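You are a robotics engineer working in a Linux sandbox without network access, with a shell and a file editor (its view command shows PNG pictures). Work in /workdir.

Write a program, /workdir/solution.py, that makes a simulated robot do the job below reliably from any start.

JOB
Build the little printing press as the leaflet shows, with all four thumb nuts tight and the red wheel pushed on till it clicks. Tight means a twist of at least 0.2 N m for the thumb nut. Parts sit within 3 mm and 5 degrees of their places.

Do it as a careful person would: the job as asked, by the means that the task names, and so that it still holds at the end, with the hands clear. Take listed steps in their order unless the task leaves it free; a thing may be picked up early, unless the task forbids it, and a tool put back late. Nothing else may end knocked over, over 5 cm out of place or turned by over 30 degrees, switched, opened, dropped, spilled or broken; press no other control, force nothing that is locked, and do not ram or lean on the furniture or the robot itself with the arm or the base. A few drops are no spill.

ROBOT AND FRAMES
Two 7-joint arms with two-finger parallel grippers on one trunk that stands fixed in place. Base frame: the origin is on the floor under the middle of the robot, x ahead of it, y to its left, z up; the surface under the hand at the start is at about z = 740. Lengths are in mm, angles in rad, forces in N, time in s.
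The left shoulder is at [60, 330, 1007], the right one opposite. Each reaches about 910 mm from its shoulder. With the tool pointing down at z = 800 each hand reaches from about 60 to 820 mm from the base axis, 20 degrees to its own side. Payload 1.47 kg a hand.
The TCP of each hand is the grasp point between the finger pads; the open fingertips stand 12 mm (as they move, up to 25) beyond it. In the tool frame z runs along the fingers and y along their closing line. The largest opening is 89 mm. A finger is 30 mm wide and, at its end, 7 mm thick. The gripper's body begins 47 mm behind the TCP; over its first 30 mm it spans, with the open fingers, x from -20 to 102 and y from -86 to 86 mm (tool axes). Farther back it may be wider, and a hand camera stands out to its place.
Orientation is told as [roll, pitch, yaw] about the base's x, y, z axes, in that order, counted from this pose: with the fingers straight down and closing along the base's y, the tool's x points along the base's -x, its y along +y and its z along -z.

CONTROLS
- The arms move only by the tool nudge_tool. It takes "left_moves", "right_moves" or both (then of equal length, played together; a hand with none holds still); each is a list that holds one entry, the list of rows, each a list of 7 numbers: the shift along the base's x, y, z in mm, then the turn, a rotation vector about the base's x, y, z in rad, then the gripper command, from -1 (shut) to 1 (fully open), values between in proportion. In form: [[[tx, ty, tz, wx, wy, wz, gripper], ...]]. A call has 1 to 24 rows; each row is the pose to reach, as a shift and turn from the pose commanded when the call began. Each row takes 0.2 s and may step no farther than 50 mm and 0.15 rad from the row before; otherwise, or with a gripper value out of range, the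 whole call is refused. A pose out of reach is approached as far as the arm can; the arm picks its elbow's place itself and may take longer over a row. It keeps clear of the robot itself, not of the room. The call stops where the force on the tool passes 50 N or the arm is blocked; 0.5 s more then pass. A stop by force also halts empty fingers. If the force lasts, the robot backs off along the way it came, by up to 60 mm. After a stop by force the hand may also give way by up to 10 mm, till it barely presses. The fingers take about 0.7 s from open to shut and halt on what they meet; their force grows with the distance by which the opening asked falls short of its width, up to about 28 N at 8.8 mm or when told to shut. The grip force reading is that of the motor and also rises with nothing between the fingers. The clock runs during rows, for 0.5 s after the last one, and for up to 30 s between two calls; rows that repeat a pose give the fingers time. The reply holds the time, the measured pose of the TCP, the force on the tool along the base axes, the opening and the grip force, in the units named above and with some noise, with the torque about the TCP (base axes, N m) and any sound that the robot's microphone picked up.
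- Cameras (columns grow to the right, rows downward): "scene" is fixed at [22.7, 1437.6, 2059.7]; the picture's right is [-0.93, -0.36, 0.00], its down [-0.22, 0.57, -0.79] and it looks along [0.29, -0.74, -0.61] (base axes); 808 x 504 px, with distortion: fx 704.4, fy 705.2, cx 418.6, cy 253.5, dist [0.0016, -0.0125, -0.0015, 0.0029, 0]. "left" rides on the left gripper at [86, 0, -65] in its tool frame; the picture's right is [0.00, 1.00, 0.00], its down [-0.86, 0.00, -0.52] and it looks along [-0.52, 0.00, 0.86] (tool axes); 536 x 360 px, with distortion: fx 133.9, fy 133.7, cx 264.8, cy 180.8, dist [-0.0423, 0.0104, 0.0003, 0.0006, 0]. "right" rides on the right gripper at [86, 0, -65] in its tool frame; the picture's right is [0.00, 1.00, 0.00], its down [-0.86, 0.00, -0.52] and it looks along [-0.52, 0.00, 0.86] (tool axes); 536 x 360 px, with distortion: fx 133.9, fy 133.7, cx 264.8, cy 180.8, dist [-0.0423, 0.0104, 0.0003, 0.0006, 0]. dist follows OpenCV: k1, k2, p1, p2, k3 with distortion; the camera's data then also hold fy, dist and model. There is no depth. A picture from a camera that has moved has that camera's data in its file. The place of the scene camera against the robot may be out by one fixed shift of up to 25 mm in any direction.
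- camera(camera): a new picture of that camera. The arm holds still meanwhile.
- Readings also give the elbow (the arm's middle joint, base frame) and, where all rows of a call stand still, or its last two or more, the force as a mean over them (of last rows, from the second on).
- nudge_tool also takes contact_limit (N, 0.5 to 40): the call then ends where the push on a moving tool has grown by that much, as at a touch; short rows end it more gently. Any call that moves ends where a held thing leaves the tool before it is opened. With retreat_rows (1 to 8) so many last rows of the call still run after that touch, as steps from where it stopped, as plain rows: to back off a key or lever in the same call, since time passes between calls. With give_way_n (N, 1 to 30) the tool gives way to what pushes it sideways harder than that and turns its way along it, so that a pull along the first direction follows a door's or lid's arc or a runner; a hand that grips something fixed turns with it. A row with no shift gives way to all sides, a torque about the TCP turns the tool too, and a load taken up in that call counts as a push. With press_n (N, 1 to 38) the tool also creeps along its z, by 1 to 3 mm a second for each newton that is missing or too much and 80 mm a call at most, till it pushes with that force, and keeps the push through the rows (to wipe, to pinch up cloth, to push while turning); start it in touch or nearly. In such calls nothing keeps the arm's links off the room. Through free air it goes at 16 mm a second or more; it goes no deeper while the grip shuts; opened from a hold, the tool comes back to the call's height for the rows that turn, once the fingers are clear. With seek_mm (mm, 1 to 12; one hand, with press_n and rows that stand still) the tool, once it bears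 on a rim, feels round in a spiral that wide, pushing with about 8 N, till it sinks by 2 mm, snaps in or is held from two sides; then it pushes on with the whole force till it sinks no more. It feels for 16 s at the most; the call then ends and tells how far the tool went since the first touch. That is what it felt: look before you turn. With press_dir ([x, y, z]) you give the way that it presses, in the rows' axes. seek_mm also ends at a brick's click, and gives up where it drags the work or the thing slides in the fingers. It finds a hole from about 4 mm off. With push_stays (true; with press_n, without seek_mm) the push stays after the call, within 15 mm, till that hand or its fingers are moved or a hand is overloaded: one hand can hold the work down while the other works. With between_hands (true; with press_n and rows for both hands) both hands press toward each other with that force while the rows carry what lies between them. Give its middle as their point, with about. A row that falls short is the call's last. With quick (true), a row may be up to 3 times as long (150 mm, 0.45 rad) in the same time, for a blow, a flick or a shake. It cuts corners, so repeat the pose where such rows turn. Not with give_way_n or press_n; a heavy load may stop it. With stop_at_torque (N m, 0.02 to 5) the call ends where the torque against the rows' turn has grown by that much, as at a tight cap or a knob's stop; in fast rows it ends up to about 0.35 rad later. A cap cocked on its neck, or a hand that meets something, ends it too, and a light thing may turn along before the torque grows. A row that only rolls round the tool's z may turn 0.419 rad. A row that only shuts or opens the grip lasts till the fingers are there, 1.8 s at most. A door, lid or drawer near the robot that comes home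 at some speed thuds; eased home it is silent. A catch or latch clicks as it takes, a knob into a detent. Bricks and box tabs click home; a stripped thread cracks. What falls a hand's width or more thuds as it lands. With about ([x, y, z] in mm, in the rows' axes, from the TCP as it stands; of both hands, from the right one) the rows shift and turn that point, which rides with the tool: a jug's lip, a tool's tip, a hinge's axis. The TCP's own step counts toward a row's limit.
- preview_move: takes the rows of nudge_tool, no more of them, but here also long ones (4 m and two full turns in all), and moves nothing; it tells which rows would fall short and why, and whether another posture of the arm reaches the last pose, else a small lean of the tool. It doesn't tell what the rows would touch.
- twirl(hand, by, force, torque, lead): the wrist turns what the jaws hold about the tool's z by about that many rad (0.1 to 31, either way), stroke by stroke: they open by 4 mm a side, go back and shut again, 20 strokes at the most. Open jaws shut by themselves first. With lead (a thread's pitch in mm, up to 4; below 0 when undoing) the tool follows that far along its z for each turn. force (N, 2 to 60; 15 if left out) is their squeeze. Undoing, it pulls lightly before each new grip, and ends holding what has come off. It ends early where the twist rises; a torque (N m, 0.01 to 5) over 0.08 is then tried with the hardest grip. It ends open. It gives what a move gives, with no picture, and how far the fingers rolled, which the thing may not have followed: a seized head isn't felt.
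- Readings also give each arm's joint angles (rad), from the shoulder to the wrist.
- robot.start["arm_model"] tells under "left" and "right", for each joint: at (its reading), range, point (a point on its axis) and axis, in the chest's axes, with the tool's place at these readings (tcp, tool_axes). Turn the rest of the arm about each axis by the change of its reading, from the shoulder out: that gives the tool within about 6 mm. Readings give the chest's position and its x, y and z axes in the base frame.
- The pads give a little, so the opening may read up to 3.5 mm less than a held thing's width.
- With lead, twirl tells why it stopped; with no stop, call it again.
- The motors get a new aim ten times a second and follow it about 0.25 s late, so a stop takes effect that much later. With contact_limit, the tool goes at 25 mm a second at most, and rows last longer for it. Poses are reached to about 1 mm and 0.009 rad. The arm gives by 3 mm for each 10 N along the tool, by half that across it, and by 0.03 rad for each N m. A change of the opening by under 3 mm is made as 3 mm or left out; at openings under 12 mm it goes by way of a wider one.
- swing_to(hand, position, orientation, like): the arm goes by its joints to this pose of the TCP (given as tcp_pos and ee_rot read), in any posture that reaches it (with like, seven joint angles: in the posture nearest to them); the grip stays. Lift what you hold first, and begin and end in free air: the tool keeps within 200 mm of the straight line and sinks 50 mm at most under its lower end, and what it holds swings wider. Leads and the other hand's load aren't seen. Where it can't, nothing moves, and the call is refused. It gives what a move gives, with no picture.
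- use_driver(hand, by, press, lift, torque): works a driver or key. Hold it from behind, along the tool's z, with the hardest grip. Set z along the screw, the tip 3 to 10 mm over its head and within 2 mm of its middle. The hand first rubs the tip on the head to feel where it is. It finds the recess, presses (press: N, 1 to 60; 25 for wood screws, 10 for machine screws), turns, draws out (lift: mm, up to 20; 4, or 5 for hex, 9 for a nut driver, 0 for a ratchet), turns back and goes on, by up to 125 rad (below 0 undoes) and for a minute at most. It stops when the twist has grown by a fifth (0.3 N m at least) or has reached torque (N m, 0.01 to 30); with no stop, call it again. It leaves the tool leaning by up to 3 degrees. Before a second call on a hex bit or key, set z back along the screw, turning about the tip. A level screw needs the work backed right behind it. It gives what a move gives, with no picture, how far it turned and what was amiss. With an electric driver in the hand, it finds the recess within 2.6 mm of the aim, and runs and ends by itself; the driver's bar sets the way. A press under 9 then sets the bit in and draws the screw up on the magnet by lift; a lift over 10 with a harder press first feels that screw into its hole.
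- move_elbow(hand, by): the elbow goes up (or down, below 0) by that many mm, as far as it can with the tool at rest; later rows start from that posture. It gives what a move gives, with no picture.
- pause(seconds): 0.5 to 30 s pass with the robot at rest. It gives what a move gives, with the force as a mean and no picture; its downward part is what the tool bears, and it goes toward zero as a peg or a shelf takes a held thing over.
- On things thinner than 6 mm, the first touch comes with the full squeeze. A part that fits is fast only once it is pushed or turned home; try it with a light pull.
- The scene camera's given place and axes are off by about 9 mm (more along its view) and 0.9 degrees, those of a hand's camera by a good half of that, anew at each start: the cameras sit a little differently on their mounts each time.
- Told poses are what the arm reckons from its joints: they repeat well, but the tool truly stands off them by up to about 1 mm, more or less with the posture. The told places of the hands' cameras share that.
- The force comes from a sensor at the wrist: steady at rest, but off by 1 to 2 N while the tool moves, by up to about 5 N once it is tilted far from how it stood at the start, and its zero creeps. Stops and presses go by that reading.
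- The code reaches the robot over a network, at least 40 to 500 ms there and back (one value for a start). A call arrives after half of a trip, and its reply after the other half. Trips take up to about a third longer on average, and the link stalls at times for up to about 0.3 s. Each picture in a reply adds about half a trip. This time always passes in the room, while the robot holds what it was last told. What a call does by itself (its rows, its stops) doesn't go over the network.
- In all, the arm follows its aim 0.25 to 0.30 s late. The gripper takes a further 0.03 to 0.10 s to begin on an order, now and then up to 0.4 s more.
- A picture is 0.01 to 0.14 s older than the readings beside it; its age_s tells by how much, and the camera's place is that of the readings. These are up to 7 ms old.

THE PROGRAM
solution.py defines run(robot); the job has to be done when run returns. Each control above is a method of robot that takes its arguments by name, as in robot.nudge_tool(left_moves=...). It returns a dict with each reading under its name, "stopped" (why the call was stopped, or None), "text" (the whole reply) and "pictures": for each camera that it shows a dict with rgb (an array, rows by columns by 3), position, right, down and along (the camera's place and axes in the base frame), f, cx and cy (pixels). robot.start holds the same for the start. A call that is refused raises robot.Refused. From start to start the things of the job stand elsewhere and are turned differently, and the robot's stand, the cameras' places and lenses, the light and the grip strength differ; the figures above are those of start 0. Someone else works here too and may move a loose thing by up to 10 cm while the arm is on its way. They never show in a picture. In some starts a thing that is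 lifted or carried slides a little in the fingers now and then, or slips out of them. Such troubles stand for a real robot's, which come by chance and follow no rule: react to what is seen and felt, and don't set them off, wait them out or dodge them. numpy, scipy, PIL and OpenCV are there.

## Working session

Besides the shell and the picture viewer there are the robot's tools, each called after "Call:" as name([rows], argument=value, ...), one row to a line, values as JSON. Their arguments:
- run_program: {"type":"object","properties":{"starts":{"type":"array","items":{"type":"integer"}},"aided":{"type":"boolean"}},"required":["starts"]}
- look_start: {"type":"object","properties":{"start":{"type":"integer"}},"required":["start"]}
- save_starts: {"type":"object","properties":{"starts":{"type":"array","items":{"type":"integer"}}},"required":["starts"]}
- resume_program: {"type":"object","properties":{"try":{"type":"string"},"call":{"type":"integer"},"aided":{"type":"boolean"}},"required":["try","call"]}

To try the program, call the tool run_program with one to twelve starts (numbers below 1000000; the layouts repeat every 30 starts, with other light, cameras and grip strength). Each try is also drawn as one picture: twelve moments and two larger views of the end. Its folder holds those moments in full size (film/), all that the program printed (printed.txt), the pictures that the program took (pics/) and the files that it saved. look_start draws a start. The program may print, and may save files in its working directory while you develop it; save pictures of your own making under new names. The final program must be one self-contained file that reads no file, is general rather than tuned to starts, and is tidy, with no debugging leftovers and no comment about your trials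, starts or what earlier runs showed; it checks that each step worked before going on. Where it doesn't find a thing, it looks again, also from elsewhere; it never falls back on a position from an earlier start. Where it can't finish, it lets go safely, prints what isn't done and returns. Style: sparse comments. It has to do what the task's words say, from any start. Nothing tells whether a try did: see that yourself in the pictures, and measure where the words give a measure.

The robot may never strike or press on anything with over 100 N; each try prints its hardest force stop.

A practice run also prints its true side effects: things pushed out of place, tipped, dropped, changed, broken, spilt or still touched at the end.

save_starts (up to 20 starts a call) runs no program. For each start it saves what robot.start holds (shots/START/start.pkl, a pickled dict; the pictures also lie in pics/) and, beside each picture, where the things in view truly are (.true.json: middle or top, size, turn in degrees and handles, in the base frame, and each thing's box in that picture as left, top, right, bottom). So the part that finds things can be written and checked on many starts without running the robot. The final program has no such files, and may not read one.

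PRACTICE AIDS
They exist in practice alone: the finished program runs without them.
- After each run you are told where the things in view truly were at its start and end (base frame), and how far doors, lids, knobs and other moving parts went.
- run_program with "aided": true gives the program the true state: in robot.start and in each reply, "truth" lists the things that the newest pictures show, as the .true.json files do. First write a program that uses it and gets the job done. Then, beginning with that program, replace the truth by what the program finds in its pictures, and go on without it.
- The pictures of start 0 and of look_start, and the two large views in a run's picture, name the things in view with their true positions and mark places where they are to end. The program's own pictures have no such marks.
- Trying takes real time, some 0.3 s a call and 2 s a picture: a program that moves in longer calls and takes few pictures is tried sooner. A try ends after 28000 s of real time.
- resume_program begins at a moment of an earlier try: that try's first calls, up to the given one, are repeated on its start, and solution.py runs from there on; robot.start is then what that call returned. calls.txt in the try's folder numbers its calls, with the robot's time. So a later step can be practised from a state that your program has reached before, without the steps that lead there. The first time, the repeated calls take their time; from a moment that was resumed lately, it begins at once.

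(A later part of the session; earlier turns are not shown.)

```bash
cd /workdir/dev; sed -n 261,701p src/i_job.py
```

```text
            tool = pose(point - R @ vec(-15 * np.sign(way @ R[:, 0]), 0, fingertip(gap)), R)
            if lean and R[:, 2] @ way < -0.7 and arm.stretch(tool) < REACH - 4:
                inward = R[:2, 0] @ unit(arm.shoulder[:2] - point[:2])
                cost = abs(lean) + abs(swing) + 0.3 * (arm is not self.busy) + 3 * max(inward - 0.7, 0)
                options.append((cost + arm.aversion(tool[None])[0], arm, tool))
        for _, arm, tool in sorted(options, key=lambda option: option[0]):
            if clearance([(hand, tool)], self.obstacles(thing), 3) > 1 \
                    and clearance([(hand, shifted(tool, (4 + thing.kind.short) * way))], self.obstacles(), 3) > 1.5 \
                    and arm.reaches([shifted(tool, 25 * way), shifted(tool, -5 * way)], self.obstacles()):
                return arm, tool
        raise Stuck(f"the {thing.kind.name} can't be pushed home")

    def push_home(self, thing):
        """Pushes a white bearing down with the shut fingers, or the wheel's rim with the open ones till it clicks."""
        kind, way = thing.kind, thing.kind.way
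        home, gap = self.seat_pose(kind, thing.seat), OPEN if kind is WHEEL else 0
        arm, tool = self.plan_push(thing, apply(home, kind.knob), gap)
        self.travel(arm, shifted(tool, 25 * way), gap)
        idle = arm.force
        arm.creep(shifted(tool, -2 * way), limit=5)
        for _ in range(32):
            left, push = (arm.T - tool)[:3, 3] @ way, (arm.force - idle) @ way
            firm = push > 44 or self.clicked if kind is WHEEL else push > (8 if left < 1.5 else 20)
            if firm or left < -7 or not arm.send([shifted(arm.aim, -way)] * 3, sprung=True):
                break
        arm.line(shifted(tool, 3 * way), pace=0.02, hold=0, sprung=True)
        arm.line(shifted(tool, 25 * way), pace=0.3)
        if not (self.clicked if kind is WHEEL else abs(left) < 2.5):
            arm.shunned.append(tool)
            if kind is WHITE and left > 9:
                # It stands on the axle with its closed end.
                thing.T, thing.seat = overturned(shifted(home, 13 * EZ)), None
            raise Trouble(f"the {kind.name} does not go home")
        thing.T = home

    def recover(self):
        """Frees the hands after a step has gone wrong, and looks for what was lost."""
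        for arm in self.arms:
            thing = arm.load
            if thing and arm.gap < 4:
                thing.T, arm.load = arm.T @ thing.hold, None
                self.forget(thing)
            elif thing:
                thing.width = arm.gap
                self.put_back(arm)
            elif arm.asked == 0 and arm.gap > 4:
                arm.jaws(arm.gap + 8)
        self.follow_up()

    def shift(self, things, targets=None):
        """Moves one of these parts to a better place; False if none can be taken."""
        for thing in things:
            sources = [s for s in self.sources([thing]) if best_plan([(s, s)])]
            plan = sources and self.plan_shift(sources, targets)
            if plan:
                self.take(plan)
                self.set_down(plan.arm, plan.goal, plan.drop)
                self.follow_up()
                return True
        return False

    def ways_out(self, thing):
        """Straight ways along which a part can slide to where it can be gripped, the shortest first."""
        obstacles, ways = self.obstacles(thing), range(0, 360, 15)
        for length in range(20, 260, 20):
            ends = {a: shifted(thing.T, length * level(a)) for a in ways}
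            ways = [a for a in ways if clearance([(thing.solid, shifted(ends[a], 3 * EZ))], obstacles, 2) > 1]
            for a in list(ways):
                if all(graspable(self.arms, Thing(thing.kind, shifted(ends[a], x * EX)), obstacles) for x in (0, 7, -7)):
                    ways.remove(a)
                    yield length * level(a)

    def rake_poses(self, thing, stroke):
        """Poses of a roller that stands on end behind this part, ready to push it along."""
        S, spot, way = GUIDE.solid, thing.middle * (1, 1, 0), unit(stroke)
        obstacles = self.obstacles(thing, *self.loose(GUIDE))
        tip = spot - way * (((spot - apply(thing.T, thing.solid.corners)) @ way).max() + 12) + EZ * (thing.floor + 6)
        for trail, aside in itertools.product((0.3, 0.6, -0.15), (0, 0.2, -0.2)):
            up = unit(EZ - trail * way + aside * EX)
            T = pose(tip + 70.5 * up, rot(unit(np.cross(EX, up)) * np.arccos(up[0])))
            if clearance([(S, T), (S, shifted(T, stroke)), (S, shifted(T, 30 * EZ))], obstacles, 3) > 2.5:
                yield T

    def plan_rake(self, thing, sources):
        obstacles, sources = self.obstacles(*self.loose(GUIDE)), [source for source in sources if best_plan([(source, source)])]
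        ways = self.ways_out(thing) if sources else ()
        for stroke in (length * unit(way) for way in ways for length in (40, 28) if length <= np.linalg.norm(way) + 9):
            swept = [(S, shifted(M, -share * stroke)) for S, M in obstacles for share in (0, 0.35, 0.7, 1)]
            for T in self.rake_poses(thing, stroke):
                targets = {arm: Stop(arm, sources[0].thing, T, swept, 40) for arm in {source.arm for source in sources}}
                for arm, target in targets.items():
                    target.cost[arm.stretch(shifted(target.tools, stroke)) > REACH] = np.inf
                plan = best_plan([(source, targets[source.arm]) for source in sources], 60)
                if plan:
                    return plan, stroke
        return None, None

    def rake(self, thing):
        """Pushes a part along, with a guide roller for a stick, till the fingers can get at it."""
        sources = self.sources([t for t in self.loose(GUIDE) if t is not thing])
        for source in sources:
            source.cost[GUIDE.penalties[source.grasps] < ROUGH] = np.inf
        plan, stroke = self.plan_rake(thing, sources)
        if plan is None:
            return False
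        arm, stick, source = plan.arm, plan.thing, plan.source
        source.cost[source.grasps != plan.grasp] = np.inf
        self.take(plan)
        for _ in range(10):
            self.travel(arm, shifted(plan.goal, 40 * EZ) @ inv(stick.hold))
            self.sight_load(arm, self.look(arm))
            tool = plan.goal @ inv(stick.hold)
            if apart(tool, plan.goal @ plan.hold)[1] > 0.15:
                raise Trouble("the roller has swung in the fingers")
            arm.line(shifted(tool, 38 * EZ))
            if arm.creep(tool) < 3:
                arm.creep(shifted(tool, stroke), limit=6)
                thing.T = shifted(thing.T, 0.6 * (arm.T - tool)[:3, 3] * (1, 1, 0))
            clear = shifted(arm.T, -0.3 * (arm.T - tool)[:3, 3] * (1, 1, 0))
            arm.line(clear, shifted(clear, 40 * EZ), pace=0.3, hold=2)
            view = self.view_of(thing, arm, arm.T)
            stick.T = arm.T @ stick.hold
            self.sight_loose(thing, view, 30, 84)
            stick.T = stick.origin
            if graspable(self.arms, thing, self.obstacles(thing)):
                break
            plan, stroke = self.plan_rake(thing, [source])
            if plan is None:
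                break
        self.put_back(arm)
        return True

    def plan_drag(self, thing):
        """A plan to slide a part along the table, and its stroke: the one that ends in the most room, if the hand can."""
        obstacles, options = self.obstacles(thing), []
        outward = unit((thing.middle - self.F[:3, 3]) * (1, 1, 0))

        def room(stroke):
            return clearance([(thing.solid, shifted(thing.T, stroke))], obstacles, 60, 0)

        def remote(stroke):
            return max(720, min(np.linalg.norm((thing.middle + stroke - arm.shoulder)[:2]) for arm in self.arms))

        here = room(0 * EX) if thing.floor < TABLE + 30 else np.inf
        for way, length in itertools.product(map(level, range(0, 360, 15)), (40, 80)):
            rooms = [room(way * d) for d in range(20, length + 1, 20)]
            gain = rooms[-1] - here + length * (0.2 * way @ outward - 0.1 * way[0] - 0.03)
            if here < 45 and min(rooms) > min(here, 2) - 1 and gain > 1 and thing.middle[0] + length * way[0] > 310 \
                    and remote(way * length) < remote(0 * EX) + 5:
                options.append((gain, way * length))
        roomy = [stroke for _, stroke in sorted(options, key=lambda option: -option[0])]
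        for stroke in itertools.chain(roomy, itertools.islice(self.ways_out(thing), 8)):
            part, goal = lump(thing, unit(stroke)), shifted(thing.T, stroke)
            plan = best_plan([(Stop(arm, part, part.T, obstacles), Stop(arm, part, goal, obstacles, 20)) for arm in self.arms], 60)
            if plan:
                return plan, stroke
        return None, None

    def drag(self, thing):
        """Slides a part that can't be gripped properly into the open."""
        plan, stroke = self.plan_drag(thing)
        if plan is None:
            return False
        arm, kind, tool, gap = plan.arm, plan.thing.kind, thing.T @ plan.hold, plan.gap * (plan.width > 0)
        self.travel(arm, over(kind, tool, HOVER), gap)
        if arm.creep(over(kind, tool, 30), tool, limit=6) < 4:
            arm.jaws(0)
            arm.creep(shifted(tool, stroke + EZ), limit=10)
            thing.T = shifted(thing.T, (arm.T - tool)[:3, 3] * (1, 1, 0))
            arm.jaws(gap)
        arm.shunned.append(tool)
        arm.line(tool_pose(arm.raised(stance(over(kind, arm.T, 30)), 0)), pace=0.2, contact_limit=15)
        self.forget(thing)
        self.follow_up()
        return True

    def make_room(self, thing):
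        """Moves a loose part away that keeps the fingers from this one."""
        gaps = {t: t.solid.distances(apply(inv(t.T), thing.middle[None]))[0] for t in self.things if t.seat is None}
        near = [t for t in sorted(gaps, key=gaps.get) if t is not thing and gaps[t] < 80 + thing.solid.radius]
        for k, other in enumerate(near):
            if graspable(self.arms, thing, self.obstacles(thing, *near[:k + 1])) and self.shift([other]):
                return True
        return False

    def roll_out(self, thing):
        """Rolls the bed out with a part that has fallen on it, away from the top roller and the high walls."""
        bed, y = self.seated(BED, 0), thing.middle[1] - self.F[1, 3]
        if bed is None or thing.floor < TABLE + 85:
            return False
        by = np.clip(np.copysign(80, y) - y + (bed.T - self.F)[1, 3], -45, 45) - (bed.T - self.F)[1, 3]
        if by * np.sign(y) < 10:
            return False
        self.slide(bed, by * EY, 20)
        self.forget(thing)
        self.follow_up()
        return True

    def behind(self, thing):
        x, y, _ = apply(inv(self.F), thing.middle)
        return 72 < x < 200 and abs(y) < 125

    def free(self, parts):
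        """Does something to get one of these parts within reach; False if nothing can be done."""
        return any(map(self.make_room, parts)) or any(map(self.roll_out, parts)) or any(map(self.rake, filter(self.behind, parts))) \
            or any(map(self.drag, parts)) or any(map(self.rake, itertools.filterfalse(self.behind, parts)))

    def shut_in(self, thing):
        """Whether the press, as it grows, will keep the hand from a small part."""
        built = [(kind.solid, self.seat_pose(kind, seat)) for kind, seat in self.open if KINDS.index(kind) <= KINDS.index(thing.kind)]
        return self.behind(thing) or not graspable(self.arms, thing, self.obstacles(*self.things) + built)

    def clear_site(self):
        """Fetches small parts from behind and beside the frame, while there is still room for the hand."""
        looks = 2
        for _ in range(16):
            parts = [t for t in self.things if not t.kind.rest and self.shut_in(t)]
            parts.sort(key=lambda t: -abs(t.middle[1] - self.F[1, 3]))
            if self.shift(parts) or self.free(parts):
                continue
            if not (parts and looks):
                return
            looks -= 1
            for thing in parts:
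                self.forget(thing)
            self.follow_up()

    def mount(self, kind, seat):
        """Brings a part of this kind to this seat; one that lies there already comes first."""
        goal = self.entry(kind, seat)
        for _ in range(5):
            if not self.loose(kind):
                self.search([kind])
            parts = self.loose(kind)
            if not parts:
                raise Stuck(f"no {kind.name} was found")
            parts = [t for t in parts if np.linalg.norm(t.middle - apply(goal, kind.solid.middle)) < 35] or parts
            if np.all(np.less(apart(kind.like(parts[0].T, goal), goal), (2.5, 0.08))):
                parts[0].T, parts[0].seat = goal, seat
                return parts[0]
            upright = [t for t in parts if kind is not NUT or t.T[2, 2] > 0.9]
            plan, targets = self.plan_mount(self.sources(upright or parts), seat)
            if plan and (upright or not self.shift(parts, targets)):
                self.take(plan)
                self.set_in(plan, seat)
                self.dead_ends.clear()
                return plan.thing
            if not plan:
                self.dead_ends += [t.T for t in parts]
                if not (self.shift(parts, targets) or self.free(parts)):
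                    break
        for thing in self.loose(kind):
            self.forget(thing, True)
        raise Trouble(f"no {kind.name} can be taken")

    def overlook(self, point):
        """A picture of a point of the press from above."""
        x, y, _ = point
        for arm in sorted(self.arms, key=lambda a: abs(y - a.shoulder[1]) - 200 * (a is self.busy)):
            for view in self.tour(arm, [(x - 50, y, 935, 0, 0, 0.6 * arm.side), (x, y, 935, 0, -0.2, 1.57 * arm.side)]):
                return view
        raise Trouble("the press can't be looked at")

    def gauge(self, thing, view, shifts, sigma):
        """How far a part is off its seat, how well its outline is met there, and how well its colour."""
        seen = self.sight_frame(view) @ inv(self.F)
        others = [(S, seen @ T) for S, T in self.solids(thing)]
        fits = [settle(thing.solid, shifted(seen @ thing.T, d), [view], sigma, (4, 3, 2, 1.5), others) for d in shifts]
        T, support, _ = max(fits, key=lambda fit: fit[1] + 0.08 * (fit is fits[0]))
        return (T - seen @ thing.T)[:3, 3], support, likeness(thing.solid, T, [view], others)[0]

    def confirm(self, thing):
        """Checks that a part is in its seat, or on the way in if it still has to be pushed."""
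        kind, view = thing.kind, self.look(self.busy)
        slack = 0 if kind.knob is None else kind.drop
        for last in (False, True):
            if last or likeness(thing.solid, thing.T, [view], self.solids(thing))[1] > 150:
                shifts = [kind.way * h for h in range(0, slack + 13, 6)]
                off, support, colour = self.gauge(thing, view, shifts, [1, 1, 1, 0.02, 0.02, 0.02] + 2 * np.r_[abs(kind.way), 0, 0, 0])
                present = support + 0.1 * colour > 0.2
                if present and off @ kind.way < slack + 5:
                    return
            view = None if last else self.overlook(thing.middle)
        thing.T, thing.seat = shifted(thing.T, off), None
        if not present:
            self.forget(thing)
        raise Trouble(f"the {kind.name} is not in its seat")

    # ------------------------------------------------------------ nuts and bed

    def plan_stroke(self, nut):
        """The arm and the tool poses for the longest turn of this nut, as upright as may be."""
        obstacles, options = self.obstacles(nut), []
        home = self.seat_pose(NUT, nut.seat)[:3, 3]
        for lean in (0, 0.14, -0.14, 0.28, -0.28, 0.42, -0.42):
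            R = rot(EY * lean) @ DOWN
            hold = pose(EZ * (3.5 + 12 * abs(lean)) - R[:, 2] * fingertip(24.8), R)
            tools = np.array([flat(*home, -a) @ hold for a in np.arange(45) * STEP])
            free = np.array([clearance([(gripper(32)[0], T)], obstacles, 3) > 1 for T in tools])
            for arm in self.arms:
                inward = np.sum(tools[:, :2, 0] * unit(arm.shoulder[:2] - tools[:, :2, 3]), 1)
                good = np.tile(free & (arm.stretch(tools) < REACH - 4) & (inward < 0.8), 2)
                for k in np.nonzero(good[:45])[0]:
                    run = np.arange(k, k + np.argmin(np.r_[good[k:k + 19], False])) % 45
                    cost = 8 * abs(lean) - len(run) + inward[run].max() + 2 * (arm is not self.busy) + 8 * arm.aversion(tools[k:k + 1])[0]
                    options.append((cost, arm, tools[run]))
            if lean <= 0 and options and min(option[0] for option in options) < 8 * abs(lean) - 17.5:
                break
        for _, arm, tools in sorted(options, key=lambda option: option[0])[:30]:
            if len(tools) > 5 and arm.reaches([shifted(tools[0], 28 * EZ), *tools], obstacles):
                heights = np.arange(len(tools))[::-1] * PITCH / 45
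                return arm, [shifted(T, (nut.T[:3, 3] - home) * (1, 1, 0) + h * EZ) for T, h in zip(tools, heights)]
        raise Stuck("a thumb nut is out of reach")

    def tighten(self, nut):
        """Runs the nut down its stud, stroke by stroke, and on till it takes a firm twist."""
        arm, stroke = self.plan_stroke(nut)
        axis, turned_by, twists = nut.T[:3, 3], 0.0, []

        def twisted():
            return arm.get("ft_torque")[2] + np.cross(arm.T[:3, 3] - axis, arm.force)[2] / 1000

        def leave():
            arm.jaws(33)
            arm.line(shifted(arm.T, 30 * EZ), hold=2)

        self.travel(arm, shifted(stroke[0], 28 * EZ), 33)
        if arm.creep(stroke[0], limit=6) > 2.5:
            arm.shunned.append(stroke[0])
            leave()
            raise Trouble("the fingers don't get down to the thumb nut")
        idle = twisted()
        arm.jaws(0)
        while turned_by < 11 * 2 * np.pi and abs(arm.gap - 24.3) < 2.5:
            if not arm.send(stroke[1:], sprung=True, stop_at_torque=0.12):
                for _ in range(min(12, int(apart(arm.aim, stroke[-1])[1] / 0.05))):
                    arm.send([nudged(arm.aim, vec(0, 0, 0, 0, 0, -0.05), apply(inv(arm.aim), axis))] * 3, sprung=True)
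                    twists.append(twisted() - idle)
                    if twists[-1] > 0.3 or sum(t > 0.23 for t in twists) > 9:
                        leave()
                        nut.T = shifted(nut.T, -EZ * NUT.short)
                        return
            angle = apart(arm.aim, stroke[0])[1]
            back = stroke[min(int(angle / STEP), len(stroke) - 1)::-1] + stroke[:1] * 2
            arm.send([arm.aim] + back, [33] * len(back) + [0], sprung=True)
            turned_by += angle
        # A nut that has not taken the thread comes off with a light pull.
        if arm.gap > 20 and arm.creep(shifted(arm.T, 22 * EZ), limit=6) < 4:
            nut.hold, nut.width, nut.seat, arm.load = inv(stroke[0]) @ nut.T, arm.gap, None, nut
        else:
            leave()
        raise Trouble("the thumb nut does not get tight")

    def slide(self, thing, by, limit):
        """Pinches a seated part and slides it along, at most till it bears on something."""
        plan = best_plan([(source, source) for source in self.sources([thing])])
        if plan is None:
            raise Trouble(f"the {thing.kind.name} can't be got at")
        arm = plan.arm
        self.take(plan, 0)
        start = arm.T
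        for _ in range(4):
            left = by + 0.3 * EZ - (arm.T - start)[:3, 3]
            if left @ unit(by) < 0.4:
                break
            if not arm.line(shifted(arm.T, left), pace=0.025, hold=2, contact_limit=limit):
                arm.send([shifted(arm.T, -0.5 * unit(by))] * 3)
                break
        thing.T = shifted(thing.T, (arm.T - start)[:3, 3] * (1, 1, 0))
        self.let_go(arm)

    def centre_bed(self):
        """Rolls the bed to the middle of the press, if it has run off."""
        bed = self.seated(BED, 0)
        for _ in range(4):
            shifts = [EY * d for d in (0, 7, -7, 14, -14, 21, -21, 28, -28)]
            off, _, _ = self.gauge(bed, self.overlook(bed.middle + 30 * EX), shifts, [0.5, 6, 0.5, 0.003, 0.003, 0.003])
            bed.T = shifted(bed.T, EY * off[1])
            back = EY * (self.F - bed.T)[1, 3]
            if abs(back[1]) < 1.5:
                return
            self.slide(bed, back, 20)
        raise Trouble("the bed does not stay in the middle")

    # ------------------------------------------------------------ the whole job

    def persist(self, step, *arguments):
        """Tries a step till it works."""
        for _ in range(20):
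            try:
                self.recover()
                return step(*arguments)
            except Trouble as trouble:
                reason = str(trouble)
        raise Stuck(reason)

    def seated(self, kind, seat):
        return next((t for t in self.things if t.kind is kind and t.seat == seat), None)

    def fit(self, kind, seat):
        if kind is WHITE and not self.seated(kind, seat):
            # The top roller has to stand aside for the bearing to pass.
            self.slide(self.seated(TOP, 0), -7 * np.sign(kind.seats[seat][0]) * self.F[:3, 0], 10)
        thing = self.seated(kind, seat) or self.mount(kind, seat)
        self.confirm(thing)
        bed = self.seated(BED, 0)
        if kind is BED or bed and abs(bed.T - self.F)[1, 3] > 8:
            self.centre_bed()
        if kind is NUT:
            self.tighten(thing)
        elif kind.knob is not None:
            self.push_home(thing)

    def finish(self):
        """Centres the bed, which the wheel may have moved, and makes sure that the wheel has stayed on."""
        self.centre_bed()
        if not self.clicked:
            self.fit(WHEEL, 0)
            self.centre_bed()

    def build(self):
        self.persist(self.survey)
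        self.persist(self.search, KINDS)
        self.persist(self.clear_site)
        while self.open:
            self.persist(self.fit, *self.open[0])
            self.open.pop(0)
        self.persist(self.finish)


def run(robot):
    builder = Builder(robot)
    try:
        builder.build()
    except Exception as reason:
        print(f"Not finished: {reason}.")
        print("Not done:", ", ".join(f"{kind.name} {seat + 1}" for kind, seat in builder.open) or "the last check of bed and wheel")
    try:
        builder.persist(builder.park)
    except Stuck:
        print("The hands could not be cleared away.")
```

```bash
cd /workdir/runs/046_start1098; awk '$1>=880' log.txt | grep -v swing | cut -c1-170 | tail -130; cat printed.txt | tail -5
```

```text
 889   2319       near [ 240. -130.] [] missing ['bridge']
 916   2363     search_near [663. -83.]
 925   2403       near [663. -83.] ['bridge@[663. -87. 832.] lie89 truth-est [ 5.2 -4.3  6.4]'] missing []
 925   2403     searched True
 925   2403   shift
 925   2403   make_room bridge@[663. -87. 832.]
 925   2403   drag bridge@[663. -87. 832.]
 925   2403     drag plan None None
 925   2403   rake bridge@[663. -87. 832.]
 925   2403   forget bridge@[663. -87. 832.] True
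 925   2403   !! Trouble no bridge can be taken
 925   2403 search_near [663. -87.]
 933   2430   near [663. -87.] ['bridge@[662. -87. 832.] lie90 truth-est [ 5.7 -4.6  5.8]'] missing []
 933   2430 mount bridge 1
 933   2430   shift
 933   2430   make_room bridge@[662. -87. 832.]
 933   2430   drag bridge@[662. -87. 832.]
 933   2430     drag plan None None
 933   2430   rake bridge@[662. -87. 832.]
 933   2430   forget bridge@[662. -87. 832.] True
 933   2430   !! Trouble no bridge can be taken
 933   2430 search_near [662. -87.]
 939   2453   near [662. -87.] ['bridge@[665. -83. 836.] lie88 truth-est [ 3.1 -8.1  2.5]'] missing []
 939   2453 mount bridge 1
 939   2453   shift
 939   2453   make_room bridge@[665. -83. 836.]
 939   2453   drag bridge@[665. -83. 836.]
 939   2453     drag plan None None
 939   2453   rake bridge@[665. -83. 836.]
 939   2453   forget bridge@[665. -83. 836.] True
 939   2453   !! Trouble no bridge can be taken
 939   2453 search_near [665. -83.]
 945   2476   near [665. -83.] [] missing ['bridge']
 945   2476 mount bridge 1
 945   2476   search
 999   2604     search_near [240. 130.]
1007   2654       near [240. 130.] [] missing ['bridge']
1007   2654     search_near [ 240. -130.]
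1020   2682       near [ 240. -130.] [] missing ['bridge']
1047   2726     search_near [663. -83.]
1056   2768       near [663. -83.] ['bridge@[663. -83. 838.] lie90 truth-est [ 5.3 -8.2  0.1]'] missing []
1056   2768     searched True
1056   2768   shift
1056   2768     take <right bridge@[663. -83. 838.] w8.0 gap32 d0 [   0.    0. -143.]->[  0.  -0. -53.]>
1059   2782       examine 0.51 [-0.1  0.2 -0.1 -0.   0.   0.3] truth-est [ 5.4 -8.4  0.2]
1060   2788       creep [-0.4  0.2  0.2] [ 0.3  0.3 -0.5] 
1062   2791       held gap 8.0 truth-est [ 4.4 -7.4 28.2]
1062   2791     set_down right 0.0
1066   2800       load 0.55 [-1.2  0.1 -0.5  0.  -0.1 -0. ] truth-est [ 7.1  5.2 -0.4]
1068   2805       creep [0.7 0.2 4. ] [-0.4 -0.4  1. ] STOP
1070   2809       forget bridge@[431. 241. 750.]
1070   2809     search_near [431. 241.]
1079   2826       near [431. 241.] ['bridge@[430. 241. 750.] lie90 truth-est [6.7 5.1 0.3]'] missing []
1079   2826   take <left bridge@[430. 241. 750.] w13.4 gap23 d0 [-27.  36.  37.]->[ -0. -45.  -0.]>
1082   2835     examine 0.52 [-0.2 -0.4  0.2  0.  -0.  -0.1] truth-est [6.8 5.5 0.1]
1083   2841     creep [ 0.2 -0.1 -0. ] [0.1 0.2 0. ] 
1085   2844     held gap 13.6 truth-est [ 6.8  4.5 28.1]
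1085   2844   set_in <left bridge@[430. 241. 750.] w13.4 gap23 d0 [-27.  36.  37.]->[ -0. -45.  -0.]> 1
1089   2853     load 0.68 [-0.1  0.3 -0.4 -0.3  0.6  0.4] truth-est [-0.7 -0.8  0.7]
1089   2853     frame [ 0.4  0.  -0.1]
1092   2860     creep [ 0.6 -0.3  1.8] [0.3 0.2 1.3] STOP
1095   2864 frame [ 0.2  0.1 -0.2]
1095   2864 gauge [ 0.3 -0.7  0.2] 0.34 0.4 truth-est [ 1.  -0.6  0.1]
1095   2864 centre_bed
1098   2869   frame [0.2 0.1 0.3]
1098   2869   gauge [ 0.1  0.2 -0.4] 0.62 2.7 truth-est [ 0.6  0.4 -0. ]
1098   2869   slide bed@[650. -14. 833.] 20
1098   2869     take <left bed@[650. -14. 833.] w12 gap36 d36 [  0.   0. 180.]->[  0.   0. 180.]> 0
1101   2882       creep [-0.4 -0.4 -0.1] [-0.1  0.2  0.2] 
1102   2883       held gap 11.9 truth-est [ 0.6 -0.8 -0. ]
1105   2893     slid [ 0.5  0.4 82. ] truth-est [ 0.5 -0.9 -0. ]
1108   2900   frame [ 0.3 -0.2 -0. ]
1108   2900   gauge [-0.  -0.8 -0.5] 0.6 2.7 truth-est [ 0.5 -0.9 -0. ]
1108   2900   bed [  0.5  -0.4   0.    0.   -0.  180. ] truth-est [ 0.5 -0.2 -0. ]
1108   2900 take <left thumb nut@[504. 418. 748.] w24.8 gap49 d49 [ -0.  -0. -77.]->[ -0.  -0. -77.]>
1112   2916   examine 0.31 [-0.5 -0.2  0.1 -0.  -0.  -0. ] truth-est [ 0.8 -0.4 -0.8]
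1113   2921   creep [0.3 0.5 0.1] [-0.2  0.   0. ] 
1115   2925   held gap 24.8 truth-est [-0.2 -0.4 28.2]
1118   2936 DROP thumb nut@[669.  52. 917.]
1118   2936 forget thumb nut@[669.  52. 917.]
1118   2936 search_near [669.  52.]
1125   2948   near [669.  52.] ['thumb nut@[669.  52. 836.] lie0 truth-est [-0.3 -0.2  0.4]'] missing []
1125   2948 TRUE [([370.0, -120.0, 747.0], 0), ([464.0, 96.0, 747.0], 0), ([370.0, 30.0, 747.0], 0), ([669.0, 52.0, 836.0], 0)]
1125   2948 mount thumb nut 0
1125   2948   take <right thumb nut@[669.  52. 836.] w24.8 gap35 d0 [-13. -15. -39.]->[ 15. -13.  48.]>
1129   2966     examine 0.58 [-0.3 -0.3 -0.1  0.   0.   0.1] truth-est [-0.   0.1  0.5]
1130   2971     creep [0.1 0.4 0.3] [ 0.3  0.1 -0.1] 
1132   2975     held gap 23.1 truth-est [-0.   0.1 28.5]
1132   2975   set_in <right thumb nut@[669.  52. 835.] w24.8 gap35 d0 [-13. -16. -39.]->[ 15. -13.  48.]> 0
1138   2991     load 0.72 [-0.5  0.3 -0.2 -0.   0.1  0. ] truth-est [ 0.3 -0.2 -0.4]
1138   2991     frame [-0.3 -0.4 -0.1]
1141   2997     creep [0.1 0.4 2.7] [-0.5  0.   3.5] 
1144   3001 frame [-0.4 -0.4 -0.1]
1144   3001 gauge [0.  0.  0.6] 0.71 1.2 truth-est [ 0.4  0.  -0.5]
1144   3001 end
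1146   3009 end; cpu 716 MB 321
```

```bash
cd /workdir/runs/046_start1111; ls | head -30; grep -n -i "guide" log.txt | cut -c1-170 | head -60; cat /workdir/dev/x7.py
```

```text
calls.txt
film
film.png
log.txt
pics
printed.txt
shot_0004_left_survey.pkl
shot_0006_left_survey.pkl
shot_0008_left_survey.pkl
shot_0010_left_survey.pkl
shot_0012_left_survey.pkl
shot_0014_left_survey.pkl
shot_0019_right_survey.pkl
shot_0021_right_survey.pkl
shot_0023_right_survey.pkl
shot_0025_right_survey.pkl
shot_0027_right_survey.pkl
shot_0031_right_survey.pkl
shot_0034_right_take.pkl
shot_0041_right_set_down.pkl
shot_0047_right_take.pkl
shot_0053_right_rake.pkl
shot_0059_right_rake.pkl
shot_0062_right_set_down.pkl
shot_0069_right_take.pkl
shot_0076_right_set_down.pkl
shot_0083_right_take.pkl
shot_0089_right_set_in.pkl
shot_0096_right_.pkl
shot_0099_right_.pkl
18:  45    104   take <right guide roller@[678. 193. 757.] w18 gap42 d0 [ -4. -35. 173.]->[ 36. -34.  39.]>
72: 135    325 take <left guide roller@[684. 243. 757.] w18 gap42 d42 [  0.   0. 173.]->[  0.   0. 173.]>
76: 145    353 DROP guide roller@[635. -56. 916.]
77: 145    353 forget guide roller@[635. -56. 916.]
80: 154    368   near [635. -56.] ['guide roller@[613. -49. 787.] lie21 truth-est [-0.5 -0.7  2.2]'] missing []
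82: 154    368 mount guide roller 0
83: 154    368   take <left guide roller@[678. 194. 757.] w18 gap42 d0 [  0.  -0. 172.]->[-6. -0.  0.]>
87: 160    388   set_in <left guide roller@[678. 194. 757.] w18 gap42 d0 [ -0.  -0. 172.]->[-6. -0.  0.]> 0
94: 172    415 mount guide roller 1
96: 172    415     take <left guide roller@[613. -49. 787.] w18 gap28 d0 [  2.  -2. 119.]->[  0.   0. 173.]>
103: 184    446   take <left guide roller@[684. 243. 757.] w18 gap42 d0 [ -1.  -5. 172.]->[ -30.   -5. -179.]>
107: 190    458   set_in <left guide roller@[684. 242. 757.] w18 gap42 d0 [ -1.  -5. 172.]->[ -30.   -5. -179.]> 1
def drop_in(self,kind,rng,z=(185,200),xs=35,ys=70,seat=None):
    plan=best_plan([(s,s) for s in self.sources(self.loose(kind))])
    if not plan: return []
    arm=plan.arm; t=plan.thing
    self.take(plan)
    p=apply(self.F,vec(rng.uniform(-xs,xs),rng.uniform(-ys,ys),rng.uniform(*z)))
    self.travel(arm,tool_pose(arm.raised(vec(*p,0,0,arm.side*rng.uniform(0.5,1.6)),0)))
    arm.load=None; arm.send([arm.T]*3,min(OPEN,plan.width+12)); t.T=arm.T@t.hold
    log('DROP',show(t)); self.forget(t); self.follow_up()
    log('TRUE',[(u['centre'],u['tilt']) for u in self.reading['truth'] if NAMES.get(u['name'])==kind.name])
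def build(self):
    self.persist(self.survey); self.persist(self.search, KINDS); self.persist(self.clear_site)
    rng=np.random.default_rng(int(abs(self.F[1,3])*1000)%9973+1)
    todo=[(k,rng.integers(len(k.seats))) for k in (GUIDE,WHITE,BRIDGE)]+[(NUT,0)]+[[(TOP,0)],[(DRIVE,0)],[],[]][rng.integers(4)]
    while self.open:
        kind,seat=self.open[0]
        if (kind,seat) in todo:
            try: self.recover(); drop_in(self,kind,rng,z=(193,200),xs=60,ys=90)
            except Trouble as e: log('!!',e)
            if kind is NUT:
                for t in self.loose(NUT):
                    if t.floor<TABLE+30 and any(u.floor>TABLE+30 for u in self.loose(NUT)): t.seat=9
        try: self.persist(self.fit,*self.open[0])
        except Stuck as e:
            log('FAILED',kind.name,e); raise
        self.open.pop(0)
        if kind is NUT: break
    log('end')
Builder.build=build
Builder.tighten=lambda s,t:None
```

```bash
cd /workdir/runs/046_start1111; sed -n 1,3p log.txt; grep -n "^ *[0-9]* *[0-9]* *F " log.txt; sed -n 70,400p log.txt | grep -v swing | cut -c1-150 | head -120; cat printed.txt
```

```text
   0      0 survey
   1      2   swing left
   2      5   swing right
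6:  31     57   F [ 650.51 -149.56  739.98] 0.02 [221. -30.] 16 things []
 135    325 frame [ 0.  -0.1 -0.3]
 135    325 gauge [ 0.6  0.3 -0.1] 0.46 1.8 truth-est [ 0.8 -0.4  0. ]
 135    325 take <left guide roller@[684. 243. 757.] w18 gap42 d42 [  0.   0. 173.]->[  0.   0. 173.]>
 139    335   examine 0.49 [ 0.4 -0.4  0.2  0.   0.  -0.2] truth-est [-0.7 -0.2 -0.5]
 140    341   creep [ 0.7 -0.   0.4] [ 0.2 -0.4  0.5] 
 142    344   held gap 17.8 truth-est [-1.7  0.8 27.5]
 145    353 DROP guide roller@[635. -56. 916.]
 145    353 forget guide roller@[635. -56. 916.]
 145    353 search_near [635. -56.]
 154    368   near [635. -56.] ['guide roller@[613. -49. 787.] lie21 truth-est [-0.5 -0.7  2.2]'] missing []
 154    368 TRUE [([678.0, 194.0, 757.0], 90), ([612.0, -50.0, 789.0], 90)]
 154    368 mount guide roller 0
 154    368   take <left guide roller@[678. 194. 757.] w18 gap42 d0 [  0.  -0. 172.]->[-6. -0.  0.]>
 157    379     examine 0.37 [-0.8 -0.1 -0.2 -0.  -0.   0.1] truth-est [0.4 0.4 0.2]
 158    384     creep [ 0.2 -0.4  0.1] [0.3 0.  0.2] 
 160    388     held gap 17.8 truth-est [ 0.4 -0.6 28.2]
 160    388   set_in <left guide roller@[678. 194. 757.] w18 gap42 d0 [ -0.  -0. 172.]->[-6. -0.  0.]> 0
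 164    399     load 0.6 [-0.4  0.4  0.1 -0.  -0.5  0.1] truth-est [-0.8 -0.   0.7]
 164    399     frame [-0.8  0.1  0.1]
 167    403     creep [-0.4  0.  20.9] [ 0.3 -0.3  0.5] STOP
 169    411     creep [ 0.7 -0.2  1.1] [-0.8  0.7  2.7] 
 172    415 frame [-0.2  0.1  0.3]
 172    415 gauge [ 0.5 -0.2 -1.8] 0.71 2.7 truth-est [-0.4 -0.4 -0. ]
 172    415 mount guide roller 1
 172    415   shift
 172    415     take <left guide roller@[613. -49. 787.] w18 gap28 d0 [  2.  -2. 119.]->[  0.   0. 173.]>
 174    423       examine 0.44 [-0.2 -1.1  0.8  0.1  0.  -0.5] truth-est [-0.3  0.4  1.3]
 175    428       creep [-0.1 -0.3  0.3] [0.1 0.3 0.2] 
 177    432       held gap 17.8 truth-est [ 0.7  0.4 29.3]
 177    432     set_down left 0.0
 180    438       load 0.66 [ 0.6 -0.1 -0.9 -0.   0.2 -0.1] truth-est [-0.8  0.6  0.7]
 182    442       creep [0.1 0.6 3.9] [-0.1 -0.1  0.7] STOP
 184    446   take <left guide roller@[684. 243. 757.] w18 gap42 d0 [ -1.  -5. 172.]->[ -30.   -5. -179.]>
 187    449     examine 0.42 [-0.2 -0.6 -0.1 -0.   0.  -0. ] truth-est [-0.1  0.7  0.1]
 188    455     creep [ 0.6 -0.3 -0.3] [-0.1 -0.1  0.4] 
 190    458     held gap 17.8 truth-est [-0.1 -0.3 28.1]
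 190    458   set_in <left guide roller@[684. 242. 757.] w18 gap42 d0 [ -1.  -5. 172.]->[ -30.   -5. -179.]> 1
 194    467     load 0.6 [ 0.2  0.6 -0.1 -0.  -0.9  0.1] truth-est [-0.   0.1  0.5]
 194    467     frame [-0.6 -0.1  0.3]
 197    474     creep [-0.2 -0.5  2.1] [-0.9 -2.2  3.2] 
 200    478 frame [-0.5  0.   0.1]
 200    478 gauge [-0.1  0.1 -0.3] 0.62 2.5 truth-est [-0.5 -0.4  0. ]
 200    478 mount bed 0
 200    478   take <right bed@[ 747. -503.  766.] w12 gap36 d0 [  -0.    0. -172.]->[   0.   -0. -180.]>
 206    489     examine 0.54 [-0.   0.  -0.7 -0.  -0.3  0.1] truth-est [-0.1 -0.2  1.3]
 207    495     creep [ 0.1 -0.7 -0.3] [0.4 0.2 0.3] 
 209    498     held gap 11.9 truth-est [-0.1  0.8 28.3]
 209    498   set_in <right bed@[ 747. -503.  766.] w12 gap36 d0 [  -0.   -0. -172.]->[   0.   -0. -180.]> 0
 211    503     load 0.69 [ 0.3  0.  -0.3  0.2  0.5 -0.1] truth-est [-0.1 -0.3  0.9]
 211    503     frame [ 0.2  0.4 -0.3]
 216    514     creep [ 0.1 -0.5  0.6] [-0.1 -0.1  0.1] 
 217    517     creep [0.4 0.8 0.6] [-1.1 -0.3  1.7] 
 221    523 frame [ 0.3  0.3 -0.4]
 221    523 gauge [ 0.  -0.  -1.8] 0.61 2.5 truth-est [0.5 0.6 0. ]
 221    523 centre_bed
 224    531   frame [ 0.2 -0.  -0.1]
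 224    531   gauge [ 0.6  1.  -0.2] 0.62 2.8 truth-est [0.5 0.6 0. ]
 224    531   bed [ 0.  1.  0.  0.  0. -0.] truth-est [ 0.5 -0.4  0. ]
 224    531 mount top roller 0
 224    531   take <left top roller@[669. 126. 768.] w40 gap64 d0 [ -1. -10. 172.]->[ -12.  -10. -179.]>
 228    540     examine 0.43 [-0.2  0.8 -0.1  0.   0.   0.7] truth-est [ 0.2 -0.8  0.2]
 229    546     creep [0.5 0.2 2.5] [0.5 0.1 4.9] 
 231    550     held gap 39.9 truth-est [-0.8  0.2 24.2]
 231    550   set_in <left top roller@[669. 127. 768.] w40 gap64 d0 [ -1. -10. 173.]->[ -12.  -10. -179.]> 0
 234    555     load 0.53 [ 0.5  0.2 -0.1  0.  -0.8 -0. ] truth-est [-0.4  0.3 -0.5]
 234    555     frame [-0.2 -0.   0.4]
 237    562     creep [-0.5 -0.2  1.9] [ 1.5 -0.5  3.5] 
 240    566 frame [-0.2 -0.1  0.2]
 240    566 gauge [-0.8  2.4 -0.8] 0.2 2.8 truth-est [-1.5  4.6  0. ]
 240    566 slide top roller@[ 650. -150.  848.] 10
 240    566   take <right top roller@[ 650. -150.  848.] w40 gap64 d64 [   0.   -0. -180.]->[   0.   -0. -180.]> 0
 244    583     creep [ 0.3 -0.4  0.4] [-0.1 -0.2  0.3] 
 245    584     held gap 39.9 truth-est [-1.5 -0.4  0. ]
 250    594   slid [ -3.2  -0.5 108. ] truth-est [-1.4 -1.9  0. ]
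 250    594 mount white bearing 0
 250    594   take <right white bearing@[431.   0. 753.] w18.7 gap43 d19 [ -0.  -0. -90.]->[  0.  -0. -90.]>
 253    601     examine 0.49 [-0.1  0.5 -0.2 -0.  -0.  -1.1] truth-est [-0.5 -0.8  0.2]
 254    606     creep [ 0.3 -0.4 -0.2] [0.2 0.2 0. ] 
 256    610     held gap 18.9 truth-est [ 0.5 -0.8 28.2]
 256    610   set_in <right white bearing@[431.   1. 753.] w18.7 gap43 d19 [ -0.  -0. -91.]->[  0.  -0. -90.]> 0
 259    616     load 0.58 [-0.2  0.6  0.2 -0.   0.2  0. ] truth-est [-0.2  0.6  0.4]
 259    616     frame [ 0.2 -0.1 -0.2]
 262    621     creep [ 0.5 -0.5  9.1] [-0.1 -0.1  1. ] STOP
 264    627     creep [-0.4  0.4 -0.4] [0.6 2.6 0.8] 
 267    631 frame [ 0.  -0.  -0.3]
 267    631 gauge [-0.3 -1.1  4.5] 0.81 2.6 truth-est [-0.5 -0.4  6. ]
 267    631 push_home white bearing@[ 710. -150.  853.]
 267    631   push right [   0.   -5. -180.]
 270    640   creep [-0.1 -0.3  2.5] [-1.5 -0.5  3.2] 
 277    651   pushed
 277    651 take <right white bearing@[ 518. -456.  753.] w18.7 gap43 d43 [  0.  -0. -74.]->[  0.  -0. -74.]>
 281    659   forget white bearing@[ 518. -456.  753.] True
 281    659   !! Trouble the white bearing is not where it was
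 281    659 !! the white bearing is not where it was
 281    659 search_near [ 518. -456.]
 288    670   near [ 518. -456.] ['bridge@[ 437. -522.  752.] lie0 truth-est [-0.7 -0.7  0.6]', 'white bearing@[ 594. -437.  753.] lie0 truth-est [-0.
 288    670 slide top roller@[ 647. -150.  848.] 10
 288    670   take <right top roller@[ 647. -150.  848.] w40 gap64 d64 [   0.   -0. -180.]->[   0.   -0. -180.]> 0
 291    682     creep [-0.2 -0.1 -0.1] [ 0.  -0.2  0.4] 
 292    683     held gap 39.9 truth-est [-1.4  0.1  0. ]
 298    695   slid [  2.4   0.4 108. ] truth-est [-2.  -0.8  0. ]
 298    695 mount white bearing 1
 298    695   take <right white bearing@[ 594. -437.  753.] w18.7 gap43 d19 [ -0.  -0. -76.]->[  0.  -0. -90.]>
 303    704     examine 0.44 [-0.1 -0.2 -0.1  0.   0.  -0.2] truth-est [-0.8 -0.3  0.2]
 304    710     creep [-0.4  0.2  0.5] [ 0.2  0.1 -0.1] 
 306    714     held gap 18.9 truth-est [ 0.2 -0.3 28.2]
 306    714   set_in <right white bearing@[ 594. -437.  753.] w18.7 gap43 d19 [  0.  -0. -77.]->[  0.  -0. -90.]> 1
 309    719     load 0.64 [-0.2  0.3 -0.  -0.   0.3  0. ] truth-est [-0.5  0.3  0.4]
 309    719     frame [0.1 0.1 0. ]
 312    725     creep [-0.3 -0.1 -0.8] [ 0.5  0.  -0.8] 
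 315    729 frame [-0.   0.1  0.2]
 315    729 gauge [-0.3 -0.2 -0.6] 0.66 2.3 truth-est [-0.5 -0.4  0. ]
 315    729 push_home white bearing@[ 590. -150.  853.]
 315    729   push right [   0.    5. -180.]
 318    738   creep [0.1 0.7 2.7] [-0.1  0.   0.5] STOP
 325    748   pushed
 325    748 mount bridge 0
 325    748   take <right bridge@[ 392. -324.  753.] w20.0 gap44 d0 [   0.   -0. -103.]->[  0.  -0. -90.]>
 329    756     examine 0.46 [-0.3  0.1 -0.2  0.  -0.  -0.2] truth-est [-0.2 -0.3  0.7]
 330    761     creep [ 0.6  0.4 -0. ] [-0.2  0.3  0. ] 
```

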